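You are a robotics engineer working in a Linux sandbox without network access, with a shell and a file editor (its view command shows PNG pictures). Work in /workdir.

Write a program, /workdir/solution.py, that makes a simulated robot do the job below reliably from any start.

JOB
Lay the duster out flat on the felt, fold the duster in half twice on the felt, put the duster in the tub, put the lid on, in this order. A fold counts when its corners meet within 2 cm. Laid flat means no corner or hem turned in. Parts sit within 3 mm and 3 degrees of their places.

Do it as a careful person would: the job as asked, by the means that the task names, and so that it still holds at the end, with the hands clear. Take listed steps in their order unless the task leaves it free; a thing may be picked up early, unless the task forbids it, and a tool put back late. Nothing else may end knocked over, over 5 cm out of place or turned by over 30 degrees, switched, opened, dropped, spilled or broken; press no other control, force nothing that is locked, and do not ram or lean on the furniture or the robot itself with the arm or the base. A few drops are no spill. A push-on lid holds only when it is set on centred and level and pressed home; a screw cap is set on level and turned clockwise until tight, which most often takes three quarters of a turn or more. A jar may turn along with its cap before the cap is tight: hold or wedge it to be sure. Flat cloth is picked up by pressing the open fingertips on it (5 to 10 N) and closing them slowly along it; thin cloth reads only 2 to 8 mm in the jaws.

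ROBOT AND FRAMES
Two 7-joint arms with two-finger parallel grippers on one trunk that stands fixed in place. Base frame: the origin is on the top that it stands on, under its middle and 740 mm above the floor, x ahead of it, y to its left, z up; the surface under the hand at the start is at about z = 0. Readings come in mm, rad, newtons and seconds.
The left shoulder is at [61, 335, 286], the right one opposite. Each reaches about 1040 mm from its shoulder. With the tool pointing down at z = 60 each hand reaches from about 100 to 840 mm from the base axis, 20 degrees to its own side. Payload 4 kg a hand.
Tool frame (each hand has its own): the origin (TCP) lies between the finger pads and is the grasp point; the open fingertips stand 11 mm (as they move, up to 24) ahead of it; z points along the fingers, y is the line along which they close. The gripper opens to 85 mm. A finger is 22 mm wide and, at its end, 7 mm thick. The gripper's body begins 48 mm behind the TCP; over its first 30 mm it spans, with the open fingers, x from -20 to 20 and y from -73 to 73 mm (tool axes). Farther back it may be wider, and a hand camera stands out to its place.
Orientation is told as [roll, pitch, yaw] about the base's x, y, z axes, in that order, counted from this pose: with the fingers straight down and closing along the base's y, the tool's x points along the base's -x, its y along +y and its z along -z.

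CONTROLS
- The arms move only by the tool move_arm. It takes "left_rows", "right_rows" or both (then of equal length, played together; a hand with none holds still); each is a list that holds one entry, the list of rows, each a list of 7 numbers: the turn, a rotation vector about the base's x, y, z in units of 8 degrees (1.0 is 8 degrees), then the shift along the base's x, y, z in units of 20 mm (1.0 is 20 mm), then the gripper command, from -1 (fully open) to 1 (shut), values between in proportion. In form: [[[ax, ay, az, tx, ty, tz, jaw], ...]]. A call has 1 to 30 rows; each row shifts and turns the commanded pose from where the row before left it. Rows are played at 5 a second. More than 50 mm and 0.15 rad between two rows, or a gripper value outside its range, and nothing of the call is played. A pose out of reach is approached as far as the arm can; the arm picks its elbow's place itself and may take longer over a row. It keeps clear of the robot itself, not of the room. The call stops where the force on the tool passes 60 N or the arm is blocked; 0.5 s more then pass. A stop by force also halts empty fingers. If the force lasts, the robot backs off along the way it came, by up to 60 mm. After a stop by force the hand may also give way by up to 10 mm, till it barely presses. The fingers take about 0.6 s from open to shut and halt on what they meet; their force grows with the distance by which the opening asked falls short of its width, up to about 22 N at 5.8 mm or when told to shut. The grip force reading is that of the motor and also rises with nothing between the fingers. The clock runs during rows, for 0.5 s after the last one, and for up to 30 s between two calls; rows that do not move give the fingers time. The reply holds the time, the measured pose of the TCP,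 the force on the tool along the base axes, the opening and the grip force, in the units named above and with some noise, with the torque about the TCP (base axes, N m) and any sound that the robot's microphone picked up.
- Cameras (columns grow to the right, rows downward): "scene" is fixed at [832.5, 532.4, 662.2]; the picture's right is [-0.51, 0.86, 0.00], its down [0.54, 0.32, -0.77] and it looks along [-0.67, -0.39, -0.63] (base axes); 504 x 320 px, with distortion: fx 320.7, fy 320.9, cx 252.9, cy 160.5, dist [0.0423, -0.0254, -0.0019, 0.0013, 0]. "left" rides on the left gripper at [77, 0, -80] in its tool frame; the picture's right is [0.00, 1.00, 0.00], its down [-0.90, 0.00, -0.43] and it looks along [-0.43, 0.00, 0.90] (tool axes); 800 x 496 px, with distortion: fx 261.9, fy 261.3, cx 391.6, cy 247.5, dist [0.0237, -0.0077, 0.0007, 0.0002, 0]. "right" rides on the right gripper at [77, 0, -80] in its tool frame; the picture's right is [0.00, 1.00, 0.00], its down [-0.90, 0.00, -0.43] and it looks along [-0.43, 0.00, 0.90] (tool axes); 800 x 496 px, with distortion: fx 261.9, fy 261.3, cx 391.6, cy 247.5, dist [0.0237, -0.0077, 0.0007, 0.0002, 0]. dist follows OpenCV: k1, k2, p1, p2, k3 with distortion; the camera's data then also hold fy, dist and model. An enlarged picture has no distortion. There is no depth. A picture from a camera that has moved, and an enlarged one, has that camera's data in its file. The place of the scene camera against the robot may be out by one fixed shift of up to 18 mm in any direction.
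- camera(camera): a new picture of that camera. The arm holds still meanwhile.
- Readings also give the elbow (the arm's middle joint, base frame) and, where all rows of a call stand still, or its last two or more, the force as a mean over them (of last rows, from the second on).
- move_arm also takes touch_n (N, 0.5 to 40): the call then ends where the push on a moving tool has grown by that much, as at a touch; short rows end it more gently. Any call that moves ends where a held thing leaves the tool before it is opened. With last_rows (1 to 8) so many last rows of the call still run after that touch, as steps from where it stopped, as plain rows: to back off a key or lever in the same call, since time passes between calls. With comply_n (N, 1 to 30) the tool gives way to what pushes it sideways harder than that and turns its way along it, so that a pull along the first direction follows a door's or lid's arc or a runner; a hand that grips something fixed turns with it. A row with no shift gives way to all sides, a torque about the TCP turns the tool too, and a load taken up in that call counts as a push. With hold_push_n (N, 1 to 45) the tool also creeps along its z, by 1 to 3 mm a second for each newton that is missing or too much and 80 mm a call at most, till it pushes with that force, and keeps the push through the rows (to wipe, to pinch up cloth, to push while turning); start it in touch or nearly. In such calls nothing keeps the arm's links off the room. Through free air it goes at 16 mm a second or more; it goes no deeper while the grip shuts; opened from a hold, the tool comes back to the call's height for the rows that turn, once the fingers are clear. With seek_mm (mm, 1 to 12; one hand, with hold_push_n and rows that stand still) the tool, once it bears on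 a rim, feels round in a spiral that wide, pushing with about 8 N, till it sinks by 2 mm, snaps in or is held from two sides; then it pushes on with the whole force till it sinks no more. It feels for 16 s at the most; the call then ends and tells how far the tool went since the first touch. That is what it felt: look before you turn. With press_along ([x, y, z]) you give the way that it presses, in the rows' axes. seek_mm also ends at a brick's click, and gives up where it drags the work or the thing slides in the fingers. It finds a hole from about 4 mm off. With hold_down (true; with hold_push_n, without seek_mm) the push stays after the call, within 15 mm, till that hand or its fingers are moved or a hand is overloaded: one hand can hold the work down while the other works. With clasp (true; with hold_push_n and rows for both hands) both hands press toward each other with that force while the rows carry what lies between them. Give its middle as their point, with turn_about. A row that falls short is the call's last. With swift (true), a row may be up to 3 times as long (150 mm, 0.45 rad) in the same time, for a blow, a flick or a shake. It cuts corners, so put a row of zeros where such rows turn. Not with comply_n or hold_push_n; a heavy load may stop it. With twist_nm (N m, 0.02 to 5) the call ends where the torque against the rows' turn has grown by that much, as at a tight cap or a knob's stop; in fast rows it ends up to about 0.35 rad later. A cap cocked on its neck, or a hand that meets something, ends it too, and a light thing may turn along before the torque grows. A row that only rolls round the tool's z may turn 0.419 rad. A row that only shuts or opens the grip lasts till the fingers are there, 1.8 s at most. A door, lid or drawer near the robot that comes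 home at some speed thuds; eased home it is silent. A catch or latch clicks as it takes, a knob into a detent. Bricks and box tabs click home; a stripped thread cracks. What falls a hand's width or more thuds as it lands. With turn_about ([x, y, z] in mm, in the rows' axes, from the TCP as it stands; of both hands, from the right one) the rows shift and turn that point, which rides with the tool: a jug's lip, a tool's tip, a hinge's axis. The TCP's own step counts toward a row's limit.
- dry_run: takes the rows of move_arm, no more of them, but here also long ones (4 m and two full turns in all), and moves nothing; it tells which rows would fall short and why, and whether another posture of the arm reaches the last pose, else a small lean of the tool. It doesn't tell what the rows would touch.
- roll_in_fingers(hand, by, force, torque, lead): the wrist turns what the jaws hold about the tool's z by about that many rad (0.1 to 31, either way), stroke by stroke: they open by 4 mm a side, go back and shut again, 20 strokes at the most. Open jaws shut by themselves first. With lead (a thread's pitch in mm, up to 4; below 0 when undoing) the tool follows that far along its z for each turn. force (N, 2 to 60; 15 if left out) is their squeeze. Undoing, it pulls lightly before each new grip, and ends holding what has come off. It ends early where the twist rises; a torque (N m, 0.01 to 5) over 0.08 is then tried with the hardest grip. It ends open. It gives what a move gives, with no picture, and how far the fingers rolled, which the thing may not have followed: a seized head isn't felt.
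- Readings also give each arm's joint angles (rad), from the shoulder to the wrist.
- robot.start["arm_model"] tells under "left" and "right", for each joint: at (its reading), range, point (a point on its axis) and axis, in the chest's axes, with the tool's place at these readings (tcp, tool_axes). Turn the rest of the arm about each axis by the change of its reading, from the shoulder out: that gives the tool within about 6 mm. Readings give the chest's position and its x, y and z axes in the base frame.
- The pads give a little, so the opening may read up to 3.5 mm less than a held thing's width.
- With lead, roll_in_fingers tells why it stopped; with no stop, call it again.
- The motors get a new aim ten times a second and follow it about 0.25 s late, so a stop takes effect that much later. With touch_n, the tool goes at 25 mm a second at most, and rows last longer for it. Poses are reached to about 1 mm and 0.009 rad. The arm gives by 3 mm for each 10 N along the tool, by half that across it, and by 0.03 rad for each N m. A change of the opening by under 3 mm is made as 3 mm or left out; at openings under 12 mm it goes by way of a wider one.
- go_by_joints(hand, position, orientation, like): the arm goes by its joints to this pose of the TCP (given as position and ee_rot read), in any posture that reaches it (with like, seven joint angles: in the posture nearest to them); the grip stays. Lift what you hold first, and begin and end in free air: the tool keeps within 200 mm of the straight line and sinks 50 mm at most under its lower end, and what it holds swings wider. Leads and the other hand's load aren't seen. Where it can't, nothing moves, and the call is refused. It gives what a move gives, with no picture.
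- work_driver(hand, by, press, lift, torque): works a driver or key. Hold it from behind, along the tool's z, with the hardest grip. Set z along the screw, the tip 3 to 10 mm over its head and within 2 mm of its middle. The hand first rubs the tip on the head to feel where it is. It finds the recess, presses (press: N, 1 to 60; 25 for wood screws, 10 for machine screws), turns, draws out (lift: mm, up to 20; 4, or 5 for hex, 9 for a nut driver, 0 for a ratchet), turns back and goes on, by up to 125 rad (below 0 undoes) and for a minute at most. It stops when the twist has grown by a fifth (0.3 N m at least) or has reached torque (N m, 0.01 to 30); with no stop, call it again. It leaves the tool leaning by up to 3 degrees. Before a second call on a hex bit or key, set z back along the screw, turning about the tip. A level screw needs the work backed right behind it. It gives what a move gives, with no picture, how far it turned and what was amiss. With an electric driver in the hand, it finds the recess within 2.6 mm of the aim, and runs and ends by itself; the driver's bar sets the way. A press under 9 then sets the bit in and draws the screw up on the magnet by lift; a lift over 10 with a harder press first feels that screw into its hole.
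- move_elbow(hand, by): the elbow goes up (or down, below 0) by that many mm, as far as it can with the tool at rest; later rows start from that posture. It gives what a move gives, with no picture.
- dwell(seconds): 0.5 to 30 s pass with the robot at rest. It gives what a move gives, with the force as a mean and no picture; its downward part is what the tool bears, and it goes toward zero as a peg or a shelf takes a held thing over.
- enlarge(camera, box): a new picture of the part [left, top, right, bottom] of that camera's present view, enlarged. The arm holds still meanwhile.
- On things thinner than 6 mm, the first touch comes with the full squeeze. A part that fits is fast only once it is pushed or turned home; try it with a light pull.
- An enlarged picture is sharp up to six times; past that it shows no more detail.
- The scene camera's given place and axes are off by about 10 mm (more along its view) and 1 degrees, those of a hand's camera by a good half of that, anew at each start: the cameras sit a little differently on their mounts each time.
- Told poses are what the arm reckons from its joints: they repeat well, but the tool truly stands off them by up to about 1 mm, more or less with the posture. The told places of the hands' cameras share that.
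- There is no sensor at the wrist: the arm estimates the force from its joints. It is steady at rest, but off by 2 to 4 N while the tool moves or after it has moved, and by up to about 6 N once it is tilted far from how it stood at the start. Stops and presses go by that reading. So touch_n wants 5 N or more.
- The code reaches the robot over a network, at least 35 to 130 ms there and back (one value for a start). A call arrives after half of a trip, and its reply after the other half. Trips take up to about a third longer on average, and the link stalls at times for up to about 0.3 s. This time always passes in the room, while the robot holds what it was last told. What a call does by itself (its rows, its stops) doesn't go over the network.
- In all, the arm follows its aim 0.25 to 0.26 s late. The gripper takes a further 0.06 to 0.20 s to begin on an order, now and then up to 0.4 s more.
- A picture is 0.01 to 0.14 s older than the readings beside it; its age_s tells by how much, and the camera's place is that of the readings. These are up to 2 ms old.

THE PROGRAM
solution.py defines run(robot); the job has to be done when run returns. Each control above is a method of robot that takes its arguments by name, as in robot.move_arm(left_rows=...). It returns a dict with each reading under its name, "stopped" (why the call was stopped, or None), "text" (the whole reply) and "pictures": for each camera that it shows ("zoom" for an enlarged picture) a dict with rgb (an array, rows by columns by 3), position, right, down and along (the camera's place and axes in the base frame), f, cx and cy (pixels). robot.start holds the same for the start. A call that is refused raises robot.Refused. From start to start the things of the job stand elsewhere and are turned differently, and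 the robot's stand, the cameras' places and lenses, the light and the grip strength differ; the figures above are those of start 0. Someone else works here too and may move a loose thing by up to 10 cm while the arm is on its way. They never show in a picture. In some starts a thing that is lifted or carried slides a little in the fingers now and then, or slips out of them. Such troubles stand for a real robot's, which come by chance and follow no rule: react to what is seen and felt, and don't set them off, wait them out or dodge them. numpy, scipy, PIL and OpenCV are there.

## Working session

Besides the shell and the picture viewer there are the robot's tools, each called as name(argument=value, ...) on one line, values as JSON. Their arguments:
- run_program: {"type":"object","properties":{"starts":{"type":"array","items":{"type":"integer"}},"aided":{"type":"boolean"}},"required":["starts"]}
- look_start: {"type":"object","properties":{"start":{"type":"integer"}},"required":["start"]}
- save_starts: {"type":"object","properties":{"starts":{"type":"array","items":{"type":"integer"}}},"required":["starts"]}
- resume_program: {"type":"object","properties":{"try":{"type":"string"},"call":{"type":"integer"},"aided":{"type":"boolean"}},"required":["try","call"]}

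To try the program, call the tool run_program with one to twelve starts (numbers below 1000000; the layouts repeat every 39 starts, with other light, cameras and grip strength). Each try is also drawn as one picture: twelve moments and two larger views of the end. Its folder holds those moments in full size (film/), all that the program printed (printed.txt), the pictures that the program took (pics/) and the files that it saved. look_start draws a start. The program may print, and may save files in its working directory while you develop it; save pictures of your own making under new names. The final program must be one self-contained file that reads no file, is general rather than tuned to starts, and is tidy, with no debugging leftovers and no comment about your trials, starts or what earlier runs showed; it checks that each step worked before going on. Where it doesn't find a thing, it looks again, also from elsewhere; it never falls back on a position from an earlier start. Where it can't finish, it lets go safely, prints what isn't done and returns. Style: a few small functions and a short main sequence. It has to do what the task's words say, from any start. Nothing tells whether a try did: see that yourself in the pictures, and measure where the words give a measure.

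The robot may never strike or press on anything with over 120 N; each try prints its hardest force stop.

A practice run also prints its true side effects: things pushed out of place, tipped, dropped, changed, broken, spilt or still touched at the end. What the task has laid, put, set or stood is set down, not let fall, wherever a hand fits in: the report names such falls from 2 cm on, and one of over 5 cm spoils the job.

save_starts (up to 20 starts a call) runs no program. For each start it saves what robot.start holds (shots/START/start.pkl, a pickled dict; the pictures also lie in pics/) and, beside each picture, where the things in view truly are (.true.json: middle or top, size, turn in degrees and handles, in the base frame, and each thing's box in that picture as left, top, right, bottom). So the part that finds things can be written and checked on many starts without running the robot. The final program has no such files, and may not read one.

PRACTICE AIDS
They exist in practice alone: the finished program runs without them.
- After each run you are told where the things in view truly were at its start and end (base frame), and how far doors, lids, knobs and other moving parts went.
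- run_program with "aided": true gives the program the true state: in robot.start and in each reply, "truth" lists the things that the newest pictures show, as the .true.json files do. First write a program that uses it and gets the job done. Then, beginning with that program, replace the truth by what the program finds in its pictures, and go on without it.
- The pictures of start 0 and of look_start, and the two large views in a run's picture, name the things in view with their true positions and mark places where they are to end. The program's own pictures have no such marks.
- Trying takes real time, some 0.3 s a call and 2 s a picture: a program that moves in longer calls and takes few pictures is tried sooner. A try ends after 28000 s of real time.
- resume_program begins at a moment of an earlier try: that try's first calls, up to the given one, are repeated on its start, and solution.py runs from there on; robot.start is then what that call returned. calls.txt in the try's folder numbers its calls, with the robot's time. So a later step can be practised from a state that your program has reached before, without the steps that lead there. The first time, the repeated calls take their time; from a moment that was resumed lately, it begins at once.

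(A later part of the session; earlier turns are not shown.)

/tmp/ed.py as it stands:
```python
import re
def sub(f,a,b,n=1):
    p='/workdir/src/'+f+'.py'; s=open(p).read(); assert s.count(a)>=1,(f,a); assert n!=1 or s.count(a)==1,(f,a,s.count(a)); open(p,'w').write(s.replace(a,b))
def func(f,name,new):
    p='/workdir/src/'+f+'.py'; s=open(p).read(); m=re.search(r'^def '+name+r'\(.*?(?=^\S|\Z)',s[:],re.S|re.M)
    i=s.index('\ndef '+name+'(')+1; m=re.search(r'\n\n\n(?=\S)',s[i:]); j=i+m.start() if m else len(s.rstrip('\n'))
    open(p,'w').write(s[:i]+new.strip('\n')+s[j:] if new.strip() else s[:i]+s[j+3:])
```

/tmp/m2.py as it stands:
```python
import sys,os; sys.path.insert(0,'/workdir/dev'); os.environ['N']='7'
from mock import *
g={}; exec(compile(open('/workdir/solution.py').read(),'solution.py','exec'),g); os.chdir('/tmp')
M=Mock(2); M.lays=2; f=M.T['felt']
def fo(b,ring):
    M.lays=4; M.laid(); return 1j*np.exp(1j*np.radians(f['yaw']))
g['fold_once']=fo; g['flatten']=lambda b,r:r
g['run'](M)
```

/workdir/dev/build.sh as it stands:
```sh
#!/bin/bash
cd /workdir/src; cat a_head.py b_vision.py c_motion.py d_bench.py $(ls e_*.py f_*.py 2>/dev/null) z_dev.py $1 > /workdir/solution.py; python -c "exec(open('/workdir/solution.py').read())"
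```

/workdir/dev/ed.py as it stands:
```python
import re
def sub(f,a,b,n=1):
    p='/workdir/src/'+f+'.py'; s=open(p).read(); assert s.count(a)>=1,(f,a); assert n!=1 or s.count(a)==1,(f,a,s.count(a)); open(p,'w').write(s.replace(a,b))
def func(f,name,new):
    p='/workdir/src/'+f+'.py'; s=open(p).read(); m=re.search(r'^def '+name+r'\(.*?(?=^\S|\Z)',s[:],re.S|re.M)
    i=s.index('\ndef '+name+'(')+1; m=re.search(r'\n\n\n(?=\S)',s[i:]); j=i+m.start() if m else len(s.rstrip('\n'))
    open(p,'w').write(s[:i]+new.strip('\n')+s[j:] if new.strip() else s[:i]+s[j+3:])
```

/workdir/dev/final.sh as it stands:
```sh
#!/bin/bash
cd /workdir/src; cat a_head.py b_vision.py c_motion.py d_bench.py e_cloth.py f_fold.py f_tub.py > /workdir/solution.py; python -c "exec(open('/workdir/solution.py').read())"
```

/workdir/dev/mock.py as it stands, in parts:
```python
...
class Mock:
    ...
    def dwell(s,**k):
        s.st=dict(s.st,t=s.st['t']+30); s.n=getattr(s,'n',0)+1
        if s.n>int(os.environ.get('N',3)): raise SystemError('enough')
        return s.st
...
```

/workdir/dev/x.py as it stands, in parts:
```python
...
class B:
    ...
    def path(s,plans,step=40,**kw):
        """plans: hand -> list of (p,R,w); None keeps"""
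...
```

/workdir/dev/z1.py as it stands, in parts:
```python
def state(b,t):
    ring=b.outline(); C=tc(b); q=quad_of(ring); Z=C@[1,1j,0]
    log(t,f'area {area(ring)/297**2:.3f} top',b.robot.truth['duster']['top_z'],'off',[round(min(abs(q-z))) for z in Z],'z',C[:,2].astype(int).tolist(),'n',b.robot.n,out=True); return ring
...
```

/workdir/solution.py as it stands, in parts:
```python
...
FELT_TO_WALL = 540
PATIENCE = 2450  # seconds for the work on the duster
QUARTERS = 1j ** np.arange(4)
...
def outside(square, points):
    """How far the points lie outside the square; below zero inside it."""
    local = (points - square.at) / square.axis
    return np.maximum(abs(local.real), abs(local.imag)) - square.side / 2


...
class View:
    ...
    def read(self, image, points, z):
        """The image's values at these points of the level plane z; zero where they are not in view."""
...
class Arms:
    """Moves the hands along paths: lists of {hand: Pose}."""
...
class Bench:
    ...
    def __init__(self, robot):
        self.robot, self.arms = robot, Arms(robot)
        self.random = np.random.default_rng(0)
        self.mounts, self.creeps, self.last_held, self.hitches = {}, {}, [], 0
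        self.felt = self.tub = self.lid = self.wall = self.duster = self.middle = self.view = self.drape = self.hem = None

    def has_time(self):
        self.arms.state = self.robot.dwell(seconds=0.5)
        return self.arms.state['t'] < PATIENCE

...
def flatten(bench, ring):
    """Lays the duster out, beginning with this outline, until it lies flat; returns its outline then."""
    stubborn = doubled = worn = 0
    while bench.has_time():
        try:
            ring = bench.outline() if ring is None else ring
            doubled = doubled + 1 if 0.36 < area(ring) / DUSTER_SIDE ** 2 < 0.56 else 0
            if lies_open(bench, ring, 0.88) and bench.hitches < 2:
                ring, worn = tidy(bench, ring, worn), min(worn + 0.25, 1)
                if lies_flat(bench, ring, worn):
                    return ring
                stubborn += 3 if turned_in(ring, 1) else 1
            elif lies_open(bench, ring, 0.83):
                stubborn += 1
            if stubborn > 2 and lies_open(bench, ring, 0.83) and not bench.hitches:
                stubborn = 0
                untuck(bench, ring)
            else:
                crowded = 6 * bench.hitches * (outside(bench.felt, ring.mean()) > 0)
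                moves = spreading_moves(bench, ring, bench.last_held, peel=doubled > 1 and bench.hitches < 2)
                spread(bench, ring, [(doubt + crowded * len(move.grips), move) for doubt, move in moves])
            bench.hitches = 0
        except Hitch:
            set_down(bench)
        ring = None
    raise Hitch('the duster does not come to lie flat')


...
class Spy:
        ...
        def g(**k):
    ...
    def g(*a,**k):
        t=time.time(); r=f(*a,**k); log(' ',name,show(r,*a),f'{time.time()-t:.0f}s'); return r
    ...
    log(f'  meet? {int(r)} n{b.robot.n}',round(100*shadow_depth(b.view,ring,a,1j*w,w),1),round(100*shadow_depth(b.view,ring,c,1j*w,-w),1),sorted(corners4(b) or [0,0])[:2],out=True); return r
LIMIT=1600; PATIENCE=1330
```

```bash
cd /workdir; cat > /tmp/e3.py <<'EOF'
exec(open('/workdir/dev/ed.py').read())
sub('a_head',"import re\n","import re\nimport time\n")
sub('a_head',"PATIENCE = 2450  # seconds for the work on the duster","PATIENCE = 3900  # seconds by the clock for the work on the duster")
sub('d_bench',"        self.robot, self.arms = robot, Arms(robot)\n","        self.robot, self.arms, self.began = robot, Arms(robot), time.time()\n")
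sub('d_bench',"""        self.arms.state = self.robot.dwell(seconds=0.5)
        return self.arms.state['t'] < PATIENCE""","""        self.arms.state = self.robot.dwell(seconds=0.5)
        return time.time() - self.began < PATIENCE""")
sub('d_bench','''    def has_time(self):
''','''    def has_time(self):
        """Lets things settle for a moment, and tells whether there is time for another step."""
''')
sub('e_cloth',"""                crowded = 6 * bench.hitches * (outside(bench.felt, ring.mean()) > 0)
""","""                per_hand = 6 * bench.hitches * (outside(bench.felt, ring.mean()) > 0) + 8 * (doubled % 5 == 4)
""")
sub('e_cloth',"doubt + crowded * len(move.grips)","doubt + per_hand * len(move.grips)")
sub('e_cloth','''    """Lays the duster out, beginning with this outline, until it lies flat; returns its outline then."""
''','''    """Lays the duster out, beginning with this outline, until it lies flat; returns its outline then.

    Where it stays doubled, or is hard to get at off the felt, one hand is preferred to two."""
''')
sub('f_tub',"    while bench.has_time():\n        try:\n            ring = tub_contents","    while bench.has_time() or len(creases) == 2 and not bench.hitches:\n        try:\n            ring = tub_contents")
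sub('z_dev',"LIMIT=1600; PATIENCE=1330","LIMIT=1e9")
EOF
python /tmp/e3.py && bash dev/build.sh && (N=4 timeout 70 python dev/mock.py 5 2>&1 | tail -4 | cut -c1-250 & timeout 100 python /tmp/m2.py 2>&1 | tail -8 | cut -c1-250; wait); bash dev/final.sh; python -m pyflakes solution.py 2>&1 | head; python -c "
import numpy as np; print(sorted((np.random.default_rng(1).choice(39,12,replace=False)+312).tolist()))"; cp -r src src_150; cp solution.py solution_150.py
```

```text
[29]   folded? 148 1 n128 len 148 wid 148 area 0.984 way 15 None None
[29]   packet 1 s0 
[29]   stow plan 4.1 left (432,340,0 y-210 l2) (567,505,48 y-269 l16) (843,486,14 y-269 l23)
[30]   folded? 148 1 n152 len 148 wid 148 area 0.986 way 15 None None
[30]   packet 1 s0 
[31]   stow plan 4.1 left (431,340,0 y-210 l2) (567,505,48 y-269 l16) (843,486,14 y-269 l23)
[31] EXC SystemError('enough') [('run', 1711), ('fold_and_stow', 1547), ('has_time', 526), ('g', 1734), ('dwell', 33)]
[31] end t 210.0 calls 170 [(0.18), (0.49), (0.25), (0.24), (0.24), (0.25), (0.25)]
== start 5
[37] HITCH 110 a corner stays tucked under
[37] EXC SystemError('enough') [('run', 1711), ('fold_and_stow', 1547), ('has_time', 526), ('g', 1734), ('dwell', 33)]
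[37] end t 120.0 calls 115 [(0.19), (0.4), (0.98), (1.0)]
python3.13: No module named pyflakes
[313, 316, 320, 323, 325, 326, 328, 334, 339, 341, 345, 349]
```

```bash
cd /workdir; sed -i 's/^PATIENCE = 3900 /PATIENCE = 4080 /' src/a_head.py; bash dev/final.sh; python - <<'EOF'
import ast,builtins,symtable,re
src=open('/workdir/solution.py').read(); g={}; exec(src,g)
def walk(t):
    for s in t.get_symbols():
        if s.is_global() and s.is_referenced() and s.get_name() not in g and not hasattr(builtins,s.get_name()): print('undefined',s.get_name(),t.get_name())
    for c in t.get_children(): walk(c)
walk(symtable.symtable(src,'s','exec'))
for n in g:
    if not n.startswith('__') and len(re.findall(r'\b'+n+r'\b',src))<2: print('unused',n)
print(len(src.splitlines()),'lines', g['PATIENCE'])
EOF
grep -n "open(\|pickle\|truth" solution.py | grep -v lies_open; cp solution.py solution_150.py; cp src/a_head.py src_150/; tail -2 runs/149_start264/log.txt | cut -c1-100
```

```text
undefined y top
undefined z top
undefined r top
undefined side top
undefined size top
undefined way top
undefined aside top
undefined ahead top
1715 lines 4080
[3122]   sized_up (745.1,451.4 59.5 192.0) top 52.5 0s
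[3122] end t 1366.5 calls 755 [(0.22), (0.35), (0.41), (0.48), (0.46), (0.48), (0.5), (0.52), (0.64)
```

run_program(starts=[313,316,320,323,325,326,328,334,339,341,345,349], aided=false)

```text
start 313: the program ran to its end; ended at 1942 s after 992 calls; force stops 0; side effects: none; picture: runs/150_start313/film.png
truly, at the start (base frame, mm): duster middle [-148.0, 120.0, 18.0], its own corners [[-137.0, 37.0, 1.0], [-218.0, 61.0, 6.0], [-107.0, 194.0, 1.0], [-67.0, 81.0, 1.0]], 27% lying open; felt top [134.0, -191.0, 0.0], turned -45.0 degrees; duster tub top [278.0, -461.0, 4.0], turned 129.0 degrees; tub middle [278.0, -461.0, 25.0], turned 129.0 degrees; tub lid middle [447.0, -245.0, 17.0], turned -117.0 degrees
truly, at the end (base frame, mm): duster middle [198.0, -114.0, 10.0], its own corners [[186.0, -108.0, 2.0], [327.0, -77.0, 1.0], [200.0, -132.0, 1.0], [46.0, -157.0, 8.0]], 57% lying open; felt top [134.0, -191.0, 0.0], turned -45.0 degrees; duster tub top [278.0, -461.0, 4.0], turned 129.0 degrees; tub middle [278.0, -461.0, 25.0], turned 129.0 degrees; tub lid middle [454.0, -248.0, 17.0], turned -117.0 degrees
Unfinished, the duster is not put away and the lid is not on: it does not come to lie folded in the tub.

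start 316: the program ran to its end; ended at 1804 s after 1044 calls; force stops 0; side effects: none; picture: runs/150_start316/film.png
truly, at the start (base frame, mm): duster middle [242.0, 443.0, 17.0], its own corners [[169.0, 367.0, 1.0], [146.0, 443.0, 6.0], [340.0, 484.0, 1.0], [297.0, 372.0, 1.0]], 26% lying open; felt top [160.0, 70.0, 0.0], turned -90.0 degrees; duster tub top [64.0, -166.0, 4.0], turned 90.0 degrees; tub middle [64.0, -166.0, 25.0], turned 90.0 degrees; tub lid middle [413.0, -197.0, 17.0], turned 152.0 degrees
truly, at the end (base frame, mm): duster middle [217.0, 122.0, 12.0], its own corners [[207.0, 328.0, 1.0], [233.0, 99.0, 8.0], [187.0, -53.0, 3.0], [200.0, 91.0, 3.0]], 36% lying open; felt top [160.0, 70.0, 0.0], turned -90.0 degrees; duster tub top [64.0, -166.0, 4.0], turned 90.0 degrees; tub middle [64.0, -166.0, 25.0], turned 90.0 degrees; tub lid middle [413.0, -197.0, 17.0], turned 152.0 degrees
Unfinished, the duster is not put away and the lid is not on: it does not come to lie folded in the tub.

start 320: the program ran to its end; ended at 1832 s after 956 calls; force stops 0; side effects: none; picture: runs/150_start320/film.png
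truly, at the start (base frame, mm): duster middle [253.0, -220.0, 16.0], its own corners [[282.0, -286.0, 1.0], [217.0, -311.0, 17.0], [247.0, -143.0, 1.0], [325.0, -231.0, 2.0]], 26% lying open; felt top [417.0, -474.0, 0.0], turned -45.0 degrees; duster tub top [603.0, -748.0, 4.0], turned 51.0 degrees; tub middle [603.0, -748.0, 25.0], turned 51.0 degrees; tub lid middle [782.0, -469.0, 17.0], turned -114.0 degrees
truly, at the end (base frame, mm): duster middle [417.0, -410.0, 2.0], its own corners [[619.0, -411.0, 1.0], [419.0, -595.0, 1.0], [239.0, -427.0, 1.0], [420.0, -216.0, 1.0]], 94% lying open; felt top [417.0, -474.0, 0.0], turned -45.0 degrees; duster tub top [603.0, -748.0, 4.0], turned 51.0 degrees; tub middle [603.0, -748.0, 25.0], turned 51.0 degrees; tub lid middle [782.0, -469.0, 17.0], turned -114.0 degrees
Unfinished, the duster is not put away and the lid is not on: it does not come to lie folded in the tub.

start 323: the program ran to its end; ended at 1779 s after 1083 calls; force stops 3, the hardest at 74 N; side effects: none; picture: runs/150_start323/film.png
truly, at the start (base frame, mm): duster middle [-19.0, -164.0, 17.0], its own corners [[82.0, -181.0, 4.0], [54.0, -239.0, 6.0], [-80.0, -112.0, 1.0], [14.0, -86.0, 1.0]], 25% lying open; felt top [262.0, 64.0, 0.0], turned 45.0 degrees; duster tub top [562.0, 261.0, 4.0], turned 48.0 degrees; tub middle [562.0, 261.0, 25.0], turned 48.0 degrees; tub lid middle [302.0, 382.0, 17.0], turned -149.0 degrees
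truly, at the end (base frame, mm): duster middle [320.0, 20.0, 3.0], its own corners [[320.0, 196.0, 1.0], [484.0, -11.0, 1.0], [310.0, -173.0, 6.0], [122.0, 42.0, 8.0]], 87% lying open; felt top [262.0, 64.0, 0.0], turned 45.0 degrees; duster tub top [562.0, 261.0, 4.0], turned 48.0 degrees; tub middle [562.0, 261.0, 25.0], turned 48.0 degrees; tub lid middle [302.0, 382.0, 17.0], turned -149.0 degrees
Unfinished, the duster is not put away and the lid is not on: it does not come to lie folded in the tub.

start 325: the program ran to its end; ended at 1874 s after 1018 calls; force stops 0; side effects: none; picture: runs/150_start325/film.png
truly, at the start (base frame, mm): duster middle [178.0, 128.0, 17.0], its own corners [[281.0, 102.0, 1.0], [199.0, 40.0, 1.0], [119.0, 192.0, 1.0], [235.0, 202.0, 1.0]], 27% lying open; felt top [474.0, 276.0, 0.0], turned 45.0 degrees; duster tub top [756.0, 444.0, 4.0], turned 134.0 degrees; tub middle [756.0, 444.0, 25.0], turned 134.0 degrees; tub lid middle [464.0, 587.0, 17.0], turned -157.0 degrees
truly, at the end (base frame, mm): duster middle [460.0, 248.0, 4.0], its own corners [[518.0, 121.0, 4.0], [565.0, 122.0, 1.0], [490.0, 403.0, 7.0], [476.0, 408.0, 7.0]], 50% lying open; felt top [474.0, 276.0, 0.0], turned 45.0 degrees; duster tub top [756.0, 444.0, 4.0], turned 134.0 degrees; tub middle [756.0, 444.0, 25.0], turned 134.0 degrees; tub lid middle [464.0, 599.0, 17.0], turned -158.0 degrees
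Unfinished, the duster is not put away and the lid is not on: it does not come to lie folded in the tub.

start 326: the program ran to its end; ended at 372 s after 225 calls; force stops 0; side effects: none; picture: runs/150_start326/film.png
truly, at the start (base frame, mm): duster middle [205.0, 68.0, 17.0], its own corners [[305.0, 94.0, 1.0], [298.0, 15.0, 13.0], [117.0, 94.0, 1.0], [231.0, 167.0, 4.0]], 28% lying open; felt top [474.0, 276.0, 0.0], turned 45.0 degrees; duster tub top [724.0, 378.0, 4.0], turned -41.0 degrees; tub middle [724.0, 378.0, 25.0], turned -41.0 degrees; tub lid middle [499.0, 596.0, 17.0], turned -126.0 degrees
truly, at the end (base frame, mm): felt top [474.0, 276.0, 0.0], turned 45.0 degrees; tub middle [724.0, 378.0, 25.0], turned -41.0 degrees; tub lid middle [724.0, 378.0, 60.0], turned -131.0 degrees
The duster lies folded in the tub and the lid is on.

start 328: the program ran to its end; ended at 2028 s after 1117 calls; force stops 0; side effects: none; picture: runs/150_start328/film.png
truly, at the start (base frame, mm): duster middle [154.0, 93.0, 16.0], its own corners [[226.0, 74.0, 1.0], [194.0, 3.0, 13.0], [92.0, 158.0, 1.0], [128.0, 171.0, 3.0]], 26% lying open; felt top [474.0, 276.0, 0.0], turned 45.0 degrees; duster tub top [733.0, 470.0, 4.0], turned 41.0 degrees; tub middle [733.0, 470.0, 25.0], turned 41.0 degrees; tub lid middle [461.0, 622.0, 17.0], turned -101.0 degrees
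truly, at the end (base frame, mm): duster middle [413.0, 306.0, 3.0], its own corners [[430.0, 510.0, 1.0], [606.0, 297.0, 3.0], [389.0, 129.0, 1.0], [261.0, 308.0, 9.0]], 91% lying open; felt top [474.0, 276.0, 0.0], turned 45.0 degrees; duster tub top [733.0, 470.0, 4.0], turned 41.0 degrees; tub middle [733.0, 470.0, 25.0], turned 41.0 degrees; tub lid middle [461.0, 623.0, 17.0], turned -101.0 degrees
Unfinished, the duster is not put away and the lid is not on: it does not come to lie folded in the tub.

start 334: the program ran to its end; ended at 2147 s after 1170 calls; force stops 0; side effects: none; picture: runs/150_start334/film.png
truly, at the start (base frame, mm): duster middle [190.0, 95.0, 16.0], its own corners [[292.0, 111.0, 1.0], [260.0, 24.0, 6.0], [116.0, 127.0, 1.0], [179.0, 187.0, 1.0]], 27% lying open; felt top [474.0, 276.0, 0.0], turned 45.0 degrees; duster tub top [773.0, 429.0, 4.0], turned 51.0 degrees; tub middle [773.0, 429.0, 25.0], turned 51.0 degrees; tub lid middle [538.0, 570.0, 17.0], turned -167.0 degrees
truly, at the end (base frame, mm): duster middle [431.0, 185.0, 2.0], its own corners [[439.0, 24.0, 4.0], [301.0, 282.0, 4.0], [303.0, 282.0, 2.0], [448.0, 24.0, 1.0]], 50% lying open; felt top [474.0, 276.0, 0.0], turned 45.0 degrees; duster tub top [773.0, 429.0, 4.0], turned 51.0 degrees; tub middle [773.0, 429.0, 25.0], turned 51.0 degrees; tub lid middle [538.0, 570.0, 17.0], turned -167.0 degrees
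Unfinished, the duster is not put away and the lid is not on: it does not come to lie folded in the tub.

start 339: the program ran to its end; ended at 717 s after 527 calls; force stops 2, the hardest at 64 N; side effects: none; picture: runs/150_start339/film.png
truly, at the start (base frame, mm): duster middle [-13.0, -195.0, 16.0], its own corners [[66.0, -177.0, 1.0], [72.0, -256.0, 7.0], [-103.0, -170.0, 4.0], [20.0, -107.0, 1.0]], 27% lying open; felt top [262.0, 64.0, 0.0], turned 45.0 degrees; duster tub top [537.0, 230.0, 4.0], turned -124.0 degrees; tub middle [537.0, 230.0, 25.0], turned -124.0 degrees; tub lid middle [329.0, 434.0, 17.0], turned -104.0 degrees
truly, at the end (base frame, mm): felt top [262.0, 64.0, 0.0], turned 45.0 degrees; tub middle [538.0, 230.0, 25.0], turned -124.0 degrees; tub lid middle [539.0, 230.0, 60.0], turned -124.0 degrees
The duster lies folded in the tub and the lid is on.

start 341: the program ran to its end; ended at 1967 s after 1070 calls; force stops 0; side effects: none; picture: runs/150_start341/film.png
truly, at the start (base frame, mm): duster middle [169.0, 101.0, 17.0], its own corners [[245.0, 104.0, 1.0], [221.0, 34.0, 11.0], [72.0, 122.0, 1.0], [199.0, 181.0, 1.0]], 26% lying open; felt top [474.0, 276.0, 0.0], turned 45.0 degrees; duster tub top [735.0, 441.0, 4.0], turned -54.0 degrees; tub middle [735.0, 441.0, 25.0], turned -54.0 degrees; tub lid middle [522.0, 641.0, 17.0], turned 164.0 degrees
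truly, at the end (base frame, mm): duster middle [492.0, 300.0, 2.0], its own corners [[645.0, 253.0, 1.0], [434.0, 107.0, 1.0], [295.0, 364.0, 1.0], [556.0, 492.0, 1.0]], 95% lying open; felt top [474.0, 276.0, 0.0], turned 45.0 degrees; duster tub top [735.0, 441.0, 4.0], turned -54.0 degrees; tub middle [735.0, 441.0, 25.0], turned -54.0 degrees; tub lid middle [522.0, 641.0, 17.0], turned 164.0 degrees
Unfinished, the duster is not put away and the lid is not on: it does not come to lie folded in the tub.

start 345: the program ran to its end; ended at 2049 s after 1332 calls; force stops 0; side effects: duster is still touched; picture: runs/150_start345/film.png
truly, at the start (base frame, mm): duster middle [-24.0, -183.0, 16.0], its own corners [[83.0, -202.0, 4.0], [36.0, -269.0, 12.0], [-90.0, -126.0, 1.0], [28.0, -97.0, 1.0]], 27% lying open; felt top [262.0, 64.0, 0.0], turned 45.0 degrees; duster tub top [525.0, 171.0, 4.0], turned 44.0 degrees; tub middle [525.0, 171.0, 25.0], turned 44.0 degrees; tub lid middle [306.0, 359.0, 17.0], turned 18.0 degrees
truly, at the end (base frame, mm): duster middle [159.0, 55.0, 7.0], its own corners [[14.0, -53.0, 7.0], [84.0, 93.0, 10.0], [212.0, 212.0, 6.0], [147.0, -41.0, 2.0]], 43% lying open; felt top [262.0, 64.0, 0.0], turned 45.0 degrees; duster tub top [525.0, 171.0, 4.0], turned 44.0 degrees; tub middle [525.0, 171.0, 25.0], turned 44.0 degrees; tub lid middle [306.0, 359.0, 17.0], turned 18.0 degrees
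Unfinished, the duster is not put away and the lid is not on: it does not come to lie folded in the tub.

start 349: the program ran to its end; ended at 1858 s after 1071 calls; force stops 0; side effects: none; picture: runs/150_start349/film.png
truly, at the start (base frame, mm): duster middle [240.0, 31.0, 16.0], its own corners [[345.0, 44.0, 5.0], [318.0, -36.0, 1.0], [166.0, 75.0, 1.0], [193.0, 119.0, 2.0]], 25% lying open; felt top [474.0, 276.0, 0.0], turned 45.0 degrees; duster tub top [694.0, 457.0, 4.0], turned 161.0 degrees; tub middle [694.0, 457.0, 25.0], turned 161.0 degrees; tub lid middle [441.0, 676.0, 17.0], turned 52.0 degrees
truly, at the end (base frame, mm): duster middle [413.0, 307.0, 3.0], its own corners [[243.0, 292.0, 1.0], [420.0, 483.0, 3.0], [608.0, 314.0, 19.0], [418.0, 127.0, 1.0]], 92% lying open; felt top [474.0, 276.0, 0.0], turned 45.0 degrees; duster tub top [694.0, 457.0, 4.0], turned 161.0 degrees; tub middle [694.0, 457.0, 25.0], turned 161.0 degrees; tub lid middle [441.0, 676.0, 17.0], turned 52.0 degrees
Unfinished, the duster is not put away and the lid is not on: it does not come to lie folded in the tub.
```

```bash
cd /workdir; sed -i 's/^PATIENCE = 4080 /PATIENCE = 22000 /' src/a_head.py; bash dev/final.sh; diff solution.py solution_150.py; ls runs/150_start326/pics | grep png | tail -22 | tr '\n' ' '; echo; ls runs/150_start339/pics | grep png | tail -22 | tr '\n' ' '; echo; for s in 313 316 320 323 325 328 334 341 345 349; do ls runs/150_start$s/pics | grep -c zoom.png; done | tr '\n' ' '; tail -5 runs/150_start345/calls.txt; grep -h -i -E "stop" runs/150_start339/calls.txt runs/150_start323/calls.txt | head; cat dev/mont.py
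```

```text
32c32
< PATIENCE = 22000  # seconds by the clock for the work on the duster
---
> PATIENCE = 4080  # seconds by the clock for the work on the duster
158_left.png 159_right.png 168_left.png 169_right.png 176_zoom.png 183_right.png 184_left.png 198_zoom.png 201_zoom.png 204_left.png 210_left.png 218_zoom.png 222_zoom.png 225_zoom.png 229_left.png 234_zoom.png 237_zoom.png 241_zoom.png 244_left.png 246_left.png 251_left.png 260_zoom.png 
430_zoom.png 439_right.png 442_zoom.png 480_zoom.png 488_right.png 489_left.png 496_right.png 497_left.png 505_zoom.png 513_left.png 514_right.png 527_zoom.png 530_zoom.png 534_right.png 539_right.png 548_zoom.png 551_zoom.png 554_zoom.png 557_left.png 559_left.png 565_left.png 574_zoom.png 
47 53 60 44 54 57 48 61 55 63 1328 2042.8 s dwell
1329 2044.2 s move_arm
1330 2046.2 s move_arm
1331 2047.4 s move_arm
1332 2048.6 s move_arm
import sys,glob,cv2,numpy as np
d=sys.argv[1]; pat=sys.argv[2] if len(sys.argv)>2 else 'x*.png'; cols=int(sys.argv[3]) if len(sys.argv)>3 else 3
import os
if not os.path.isdir(d): d=sorted(glob.glob(f'/workdir/runs/{d}*'))[-1]
fs=sorted(glob.glob(d+'/'+pat)); W=int(sys.argv[4]) if len(sys.argv)>4 else 520; H=int(W*0.68); ims=[]
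for f in fs:
    im=cv2.imread(f); k=min(W/im.shape[1],H/im.shape[0]); im=cv2.resize(im,None,fx=k,fy=k,interpolation=cv2.INTER_AREA)
    o=np.zeros((H,W,3),np.uint8); o[:im.shape[0],:im.shape[1]]=im[:H,:W]; cv2.putText(o,os.path.basename(f)[:-4],(3,H-5),0,0.4,(0,255,255),1); ims.append(o)
while len(ims)%cols: ims.append(np.zeros((H,W,3),np.uint8))
cv2.imwrite('/workdir/view/m.png',np.vstack([np.hstack(ims[i:i+cols]) for i in range(0,len(ims),cols)]))
```

View /workdir/runs/150_start326/film.png

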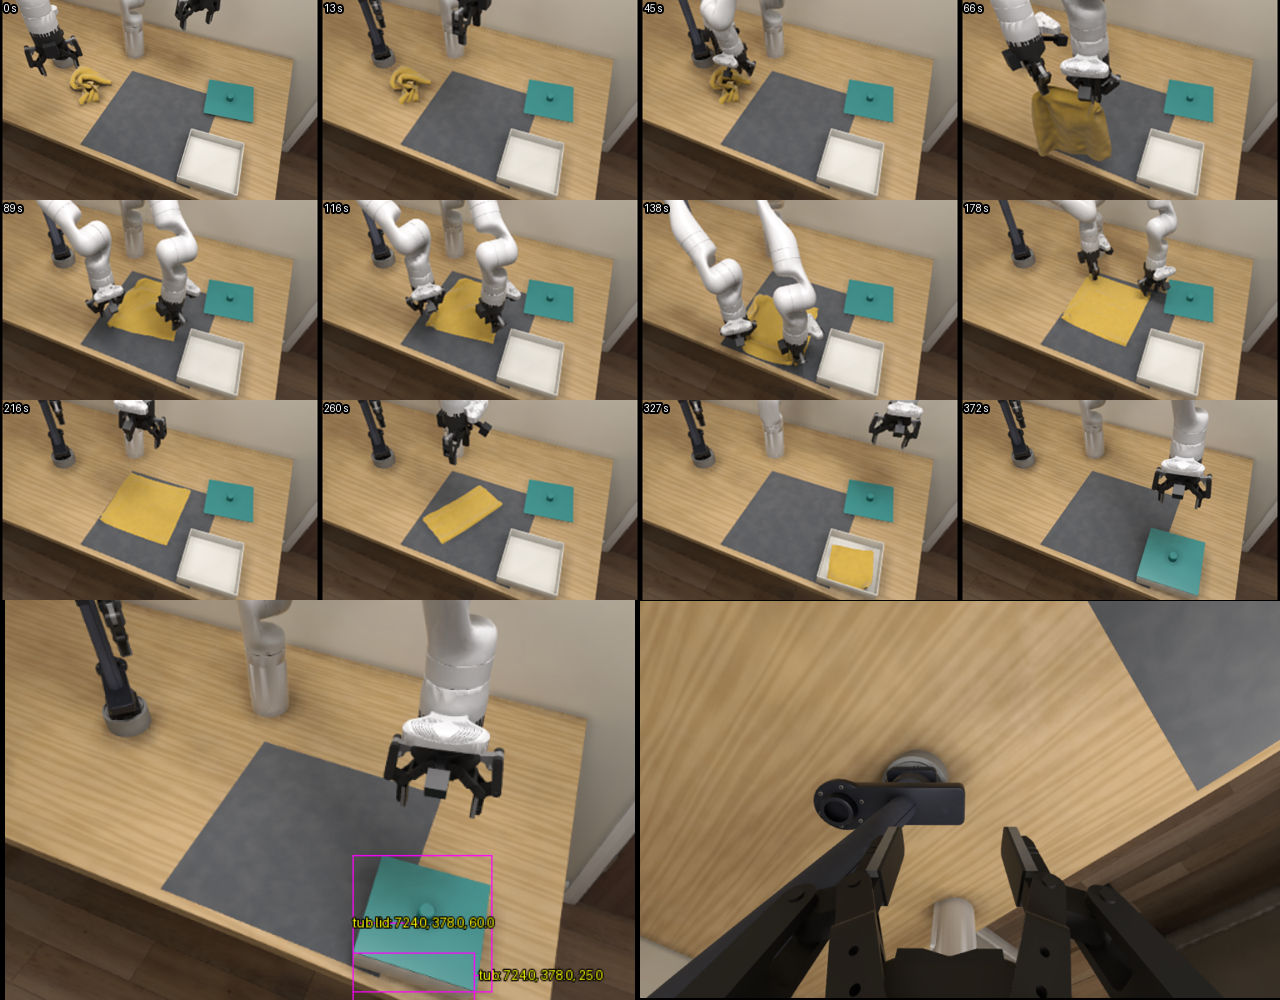

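View /workdir/runs/150_start345/film.png

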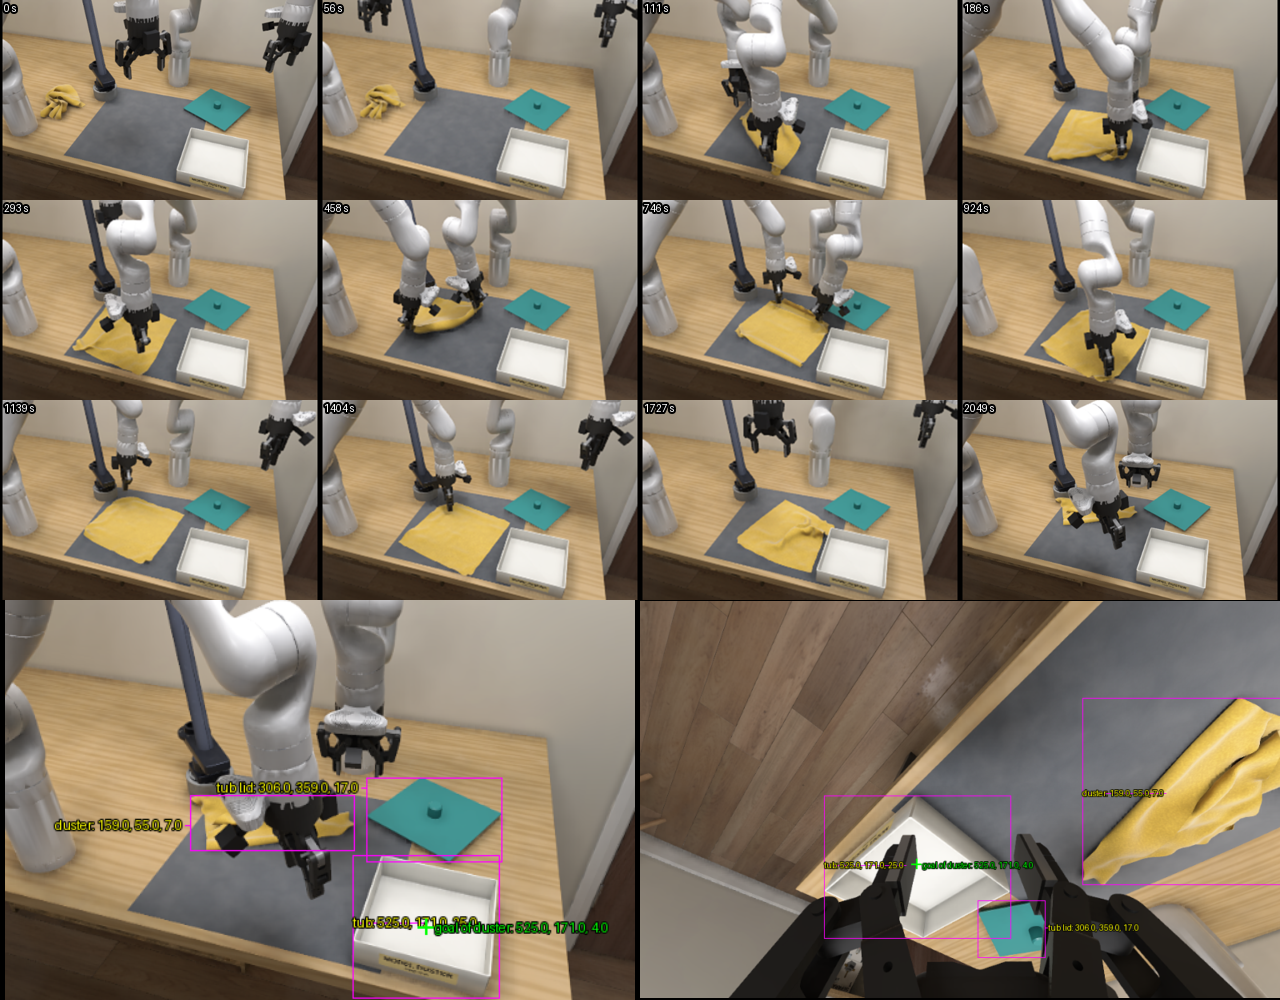

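```bash
cd /workdir; python - <<'EOF'
import cv2,glob,numpy as np,os
def tile(f,W,H,lab):
    im=cv2.resize(cv2.imread(f),(W,H),interpolation=cv2.INTER_AREA); cv2.putText(im,lab,(2,12),0,0.4,(0,0,255),1); return im
rows=[]
for s,ns in ((326,(176,198,218,234)),(339,(480,505,527,548))):
    rows.append(np.hstack([tile(f'runs/150_start{s}/pics/{n}_zoom.png',480,298,f'{s} {n}') for n in ns]))
cv2.imwrite('view/a.png',np.vstack(rows))
rows=[]
for s in (313,316,320,323,325,328,334,341,345,349):
    fs=sorted(glob.glob(f'runs/150_start{s}/pics/*_zoom.png'),key=lambda f:int(os.path.basename(f).split('_')[0]))[2:]
    fs=[fs[int(i)] for i in np.linspace(0,len(fs)-1,32)]
    ts=[cv2.resize(cv2.imread(f)[:,130:670],(100,76),interpolation=cv2.INTER_AREA) for f in fs]
    cv2.putText(ts[0],str(s),(2,14),0,0.5,(0,0,255),2)
    rows+= [np.hstack(ts[:16]),np.hstack(ts[16:])]
cv2.imwrite('view/b.png',np.vstack(rows))
EOF
```

```text
(no output)
```

View /workdir/view/a.png

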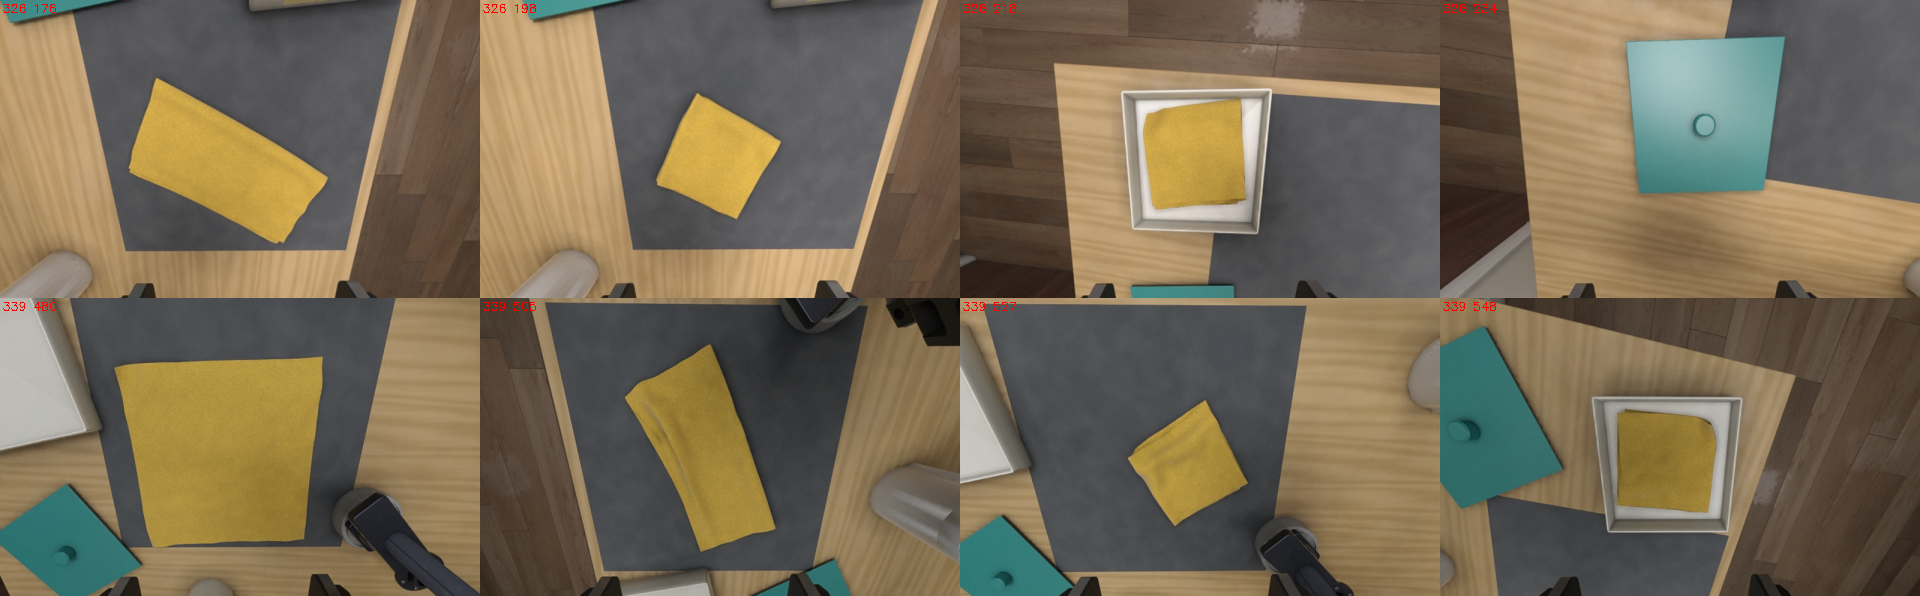

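View /workdir/view/b.png

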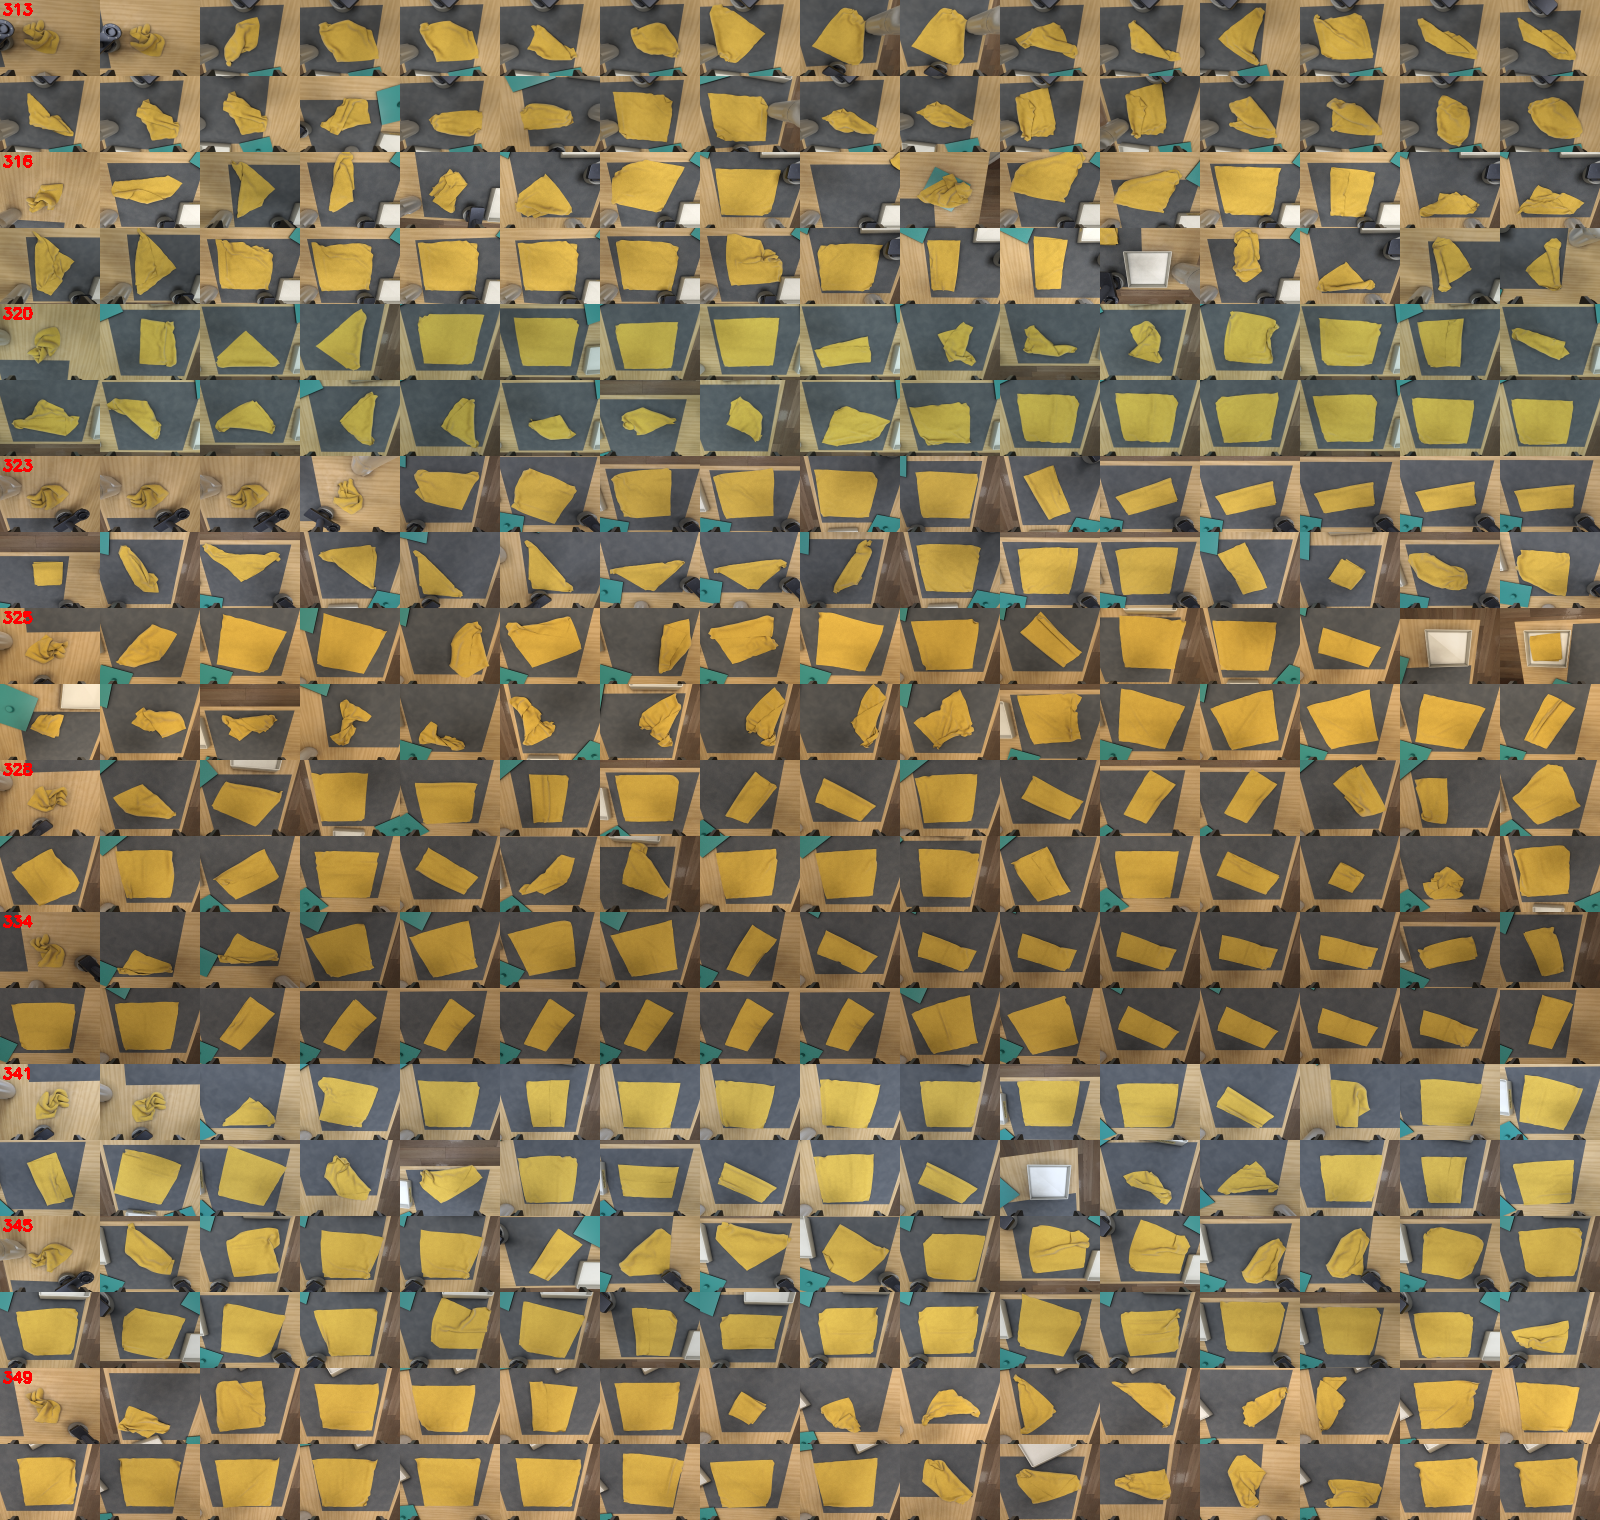

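```bash
cd /workdir; cat > /tmp/v.py <<'EOF'
import cv2,glob,numpy as np,os
rows=[]
for s in (316,325,341):
    fs=sorted([f for f in glob.glob(f'runs/150_start{s}/pics/*.png') if 'scene' not in f],key=lambda f:int(os.path.basename(f).split('_')[0]))
    def white(f):
        im=cv2.imread(f)[120:380,270:530].astype(int); return 'zoom' in f and ((im.min(2)>150)&(np.ptp(im,axis=2)<45)).mean()>0.4
    ks=[k for k,f in enumerate(fs) if k>12 and white(f)]
    print(s,[os.path.basename(fs[k]) for k in ks])
    if not ks: continue
    k=ks[0]; ts=[]
    for f in (fs[k-1:k+5]+[fs[-1]]*6)[:6]:
        t=cv2.resize(cv2.imread(f),(320,198),interpolation=cv2.INTER_AREA); cv2.putText(t,f'{s} '+os.path.basename(f),(2,14),0,0.5,(0,0,255),1); ts.append(t)
    rows.append(np.hstack(ts))
cv2.imwrite('view/c.png',np.vstack(rows))
EOF
timeout 40 python /tmp/v.py
```

```text
316 ['940_zoom.png']
325 ['553_zoom.png']
341 ['920_zoom.png']
```

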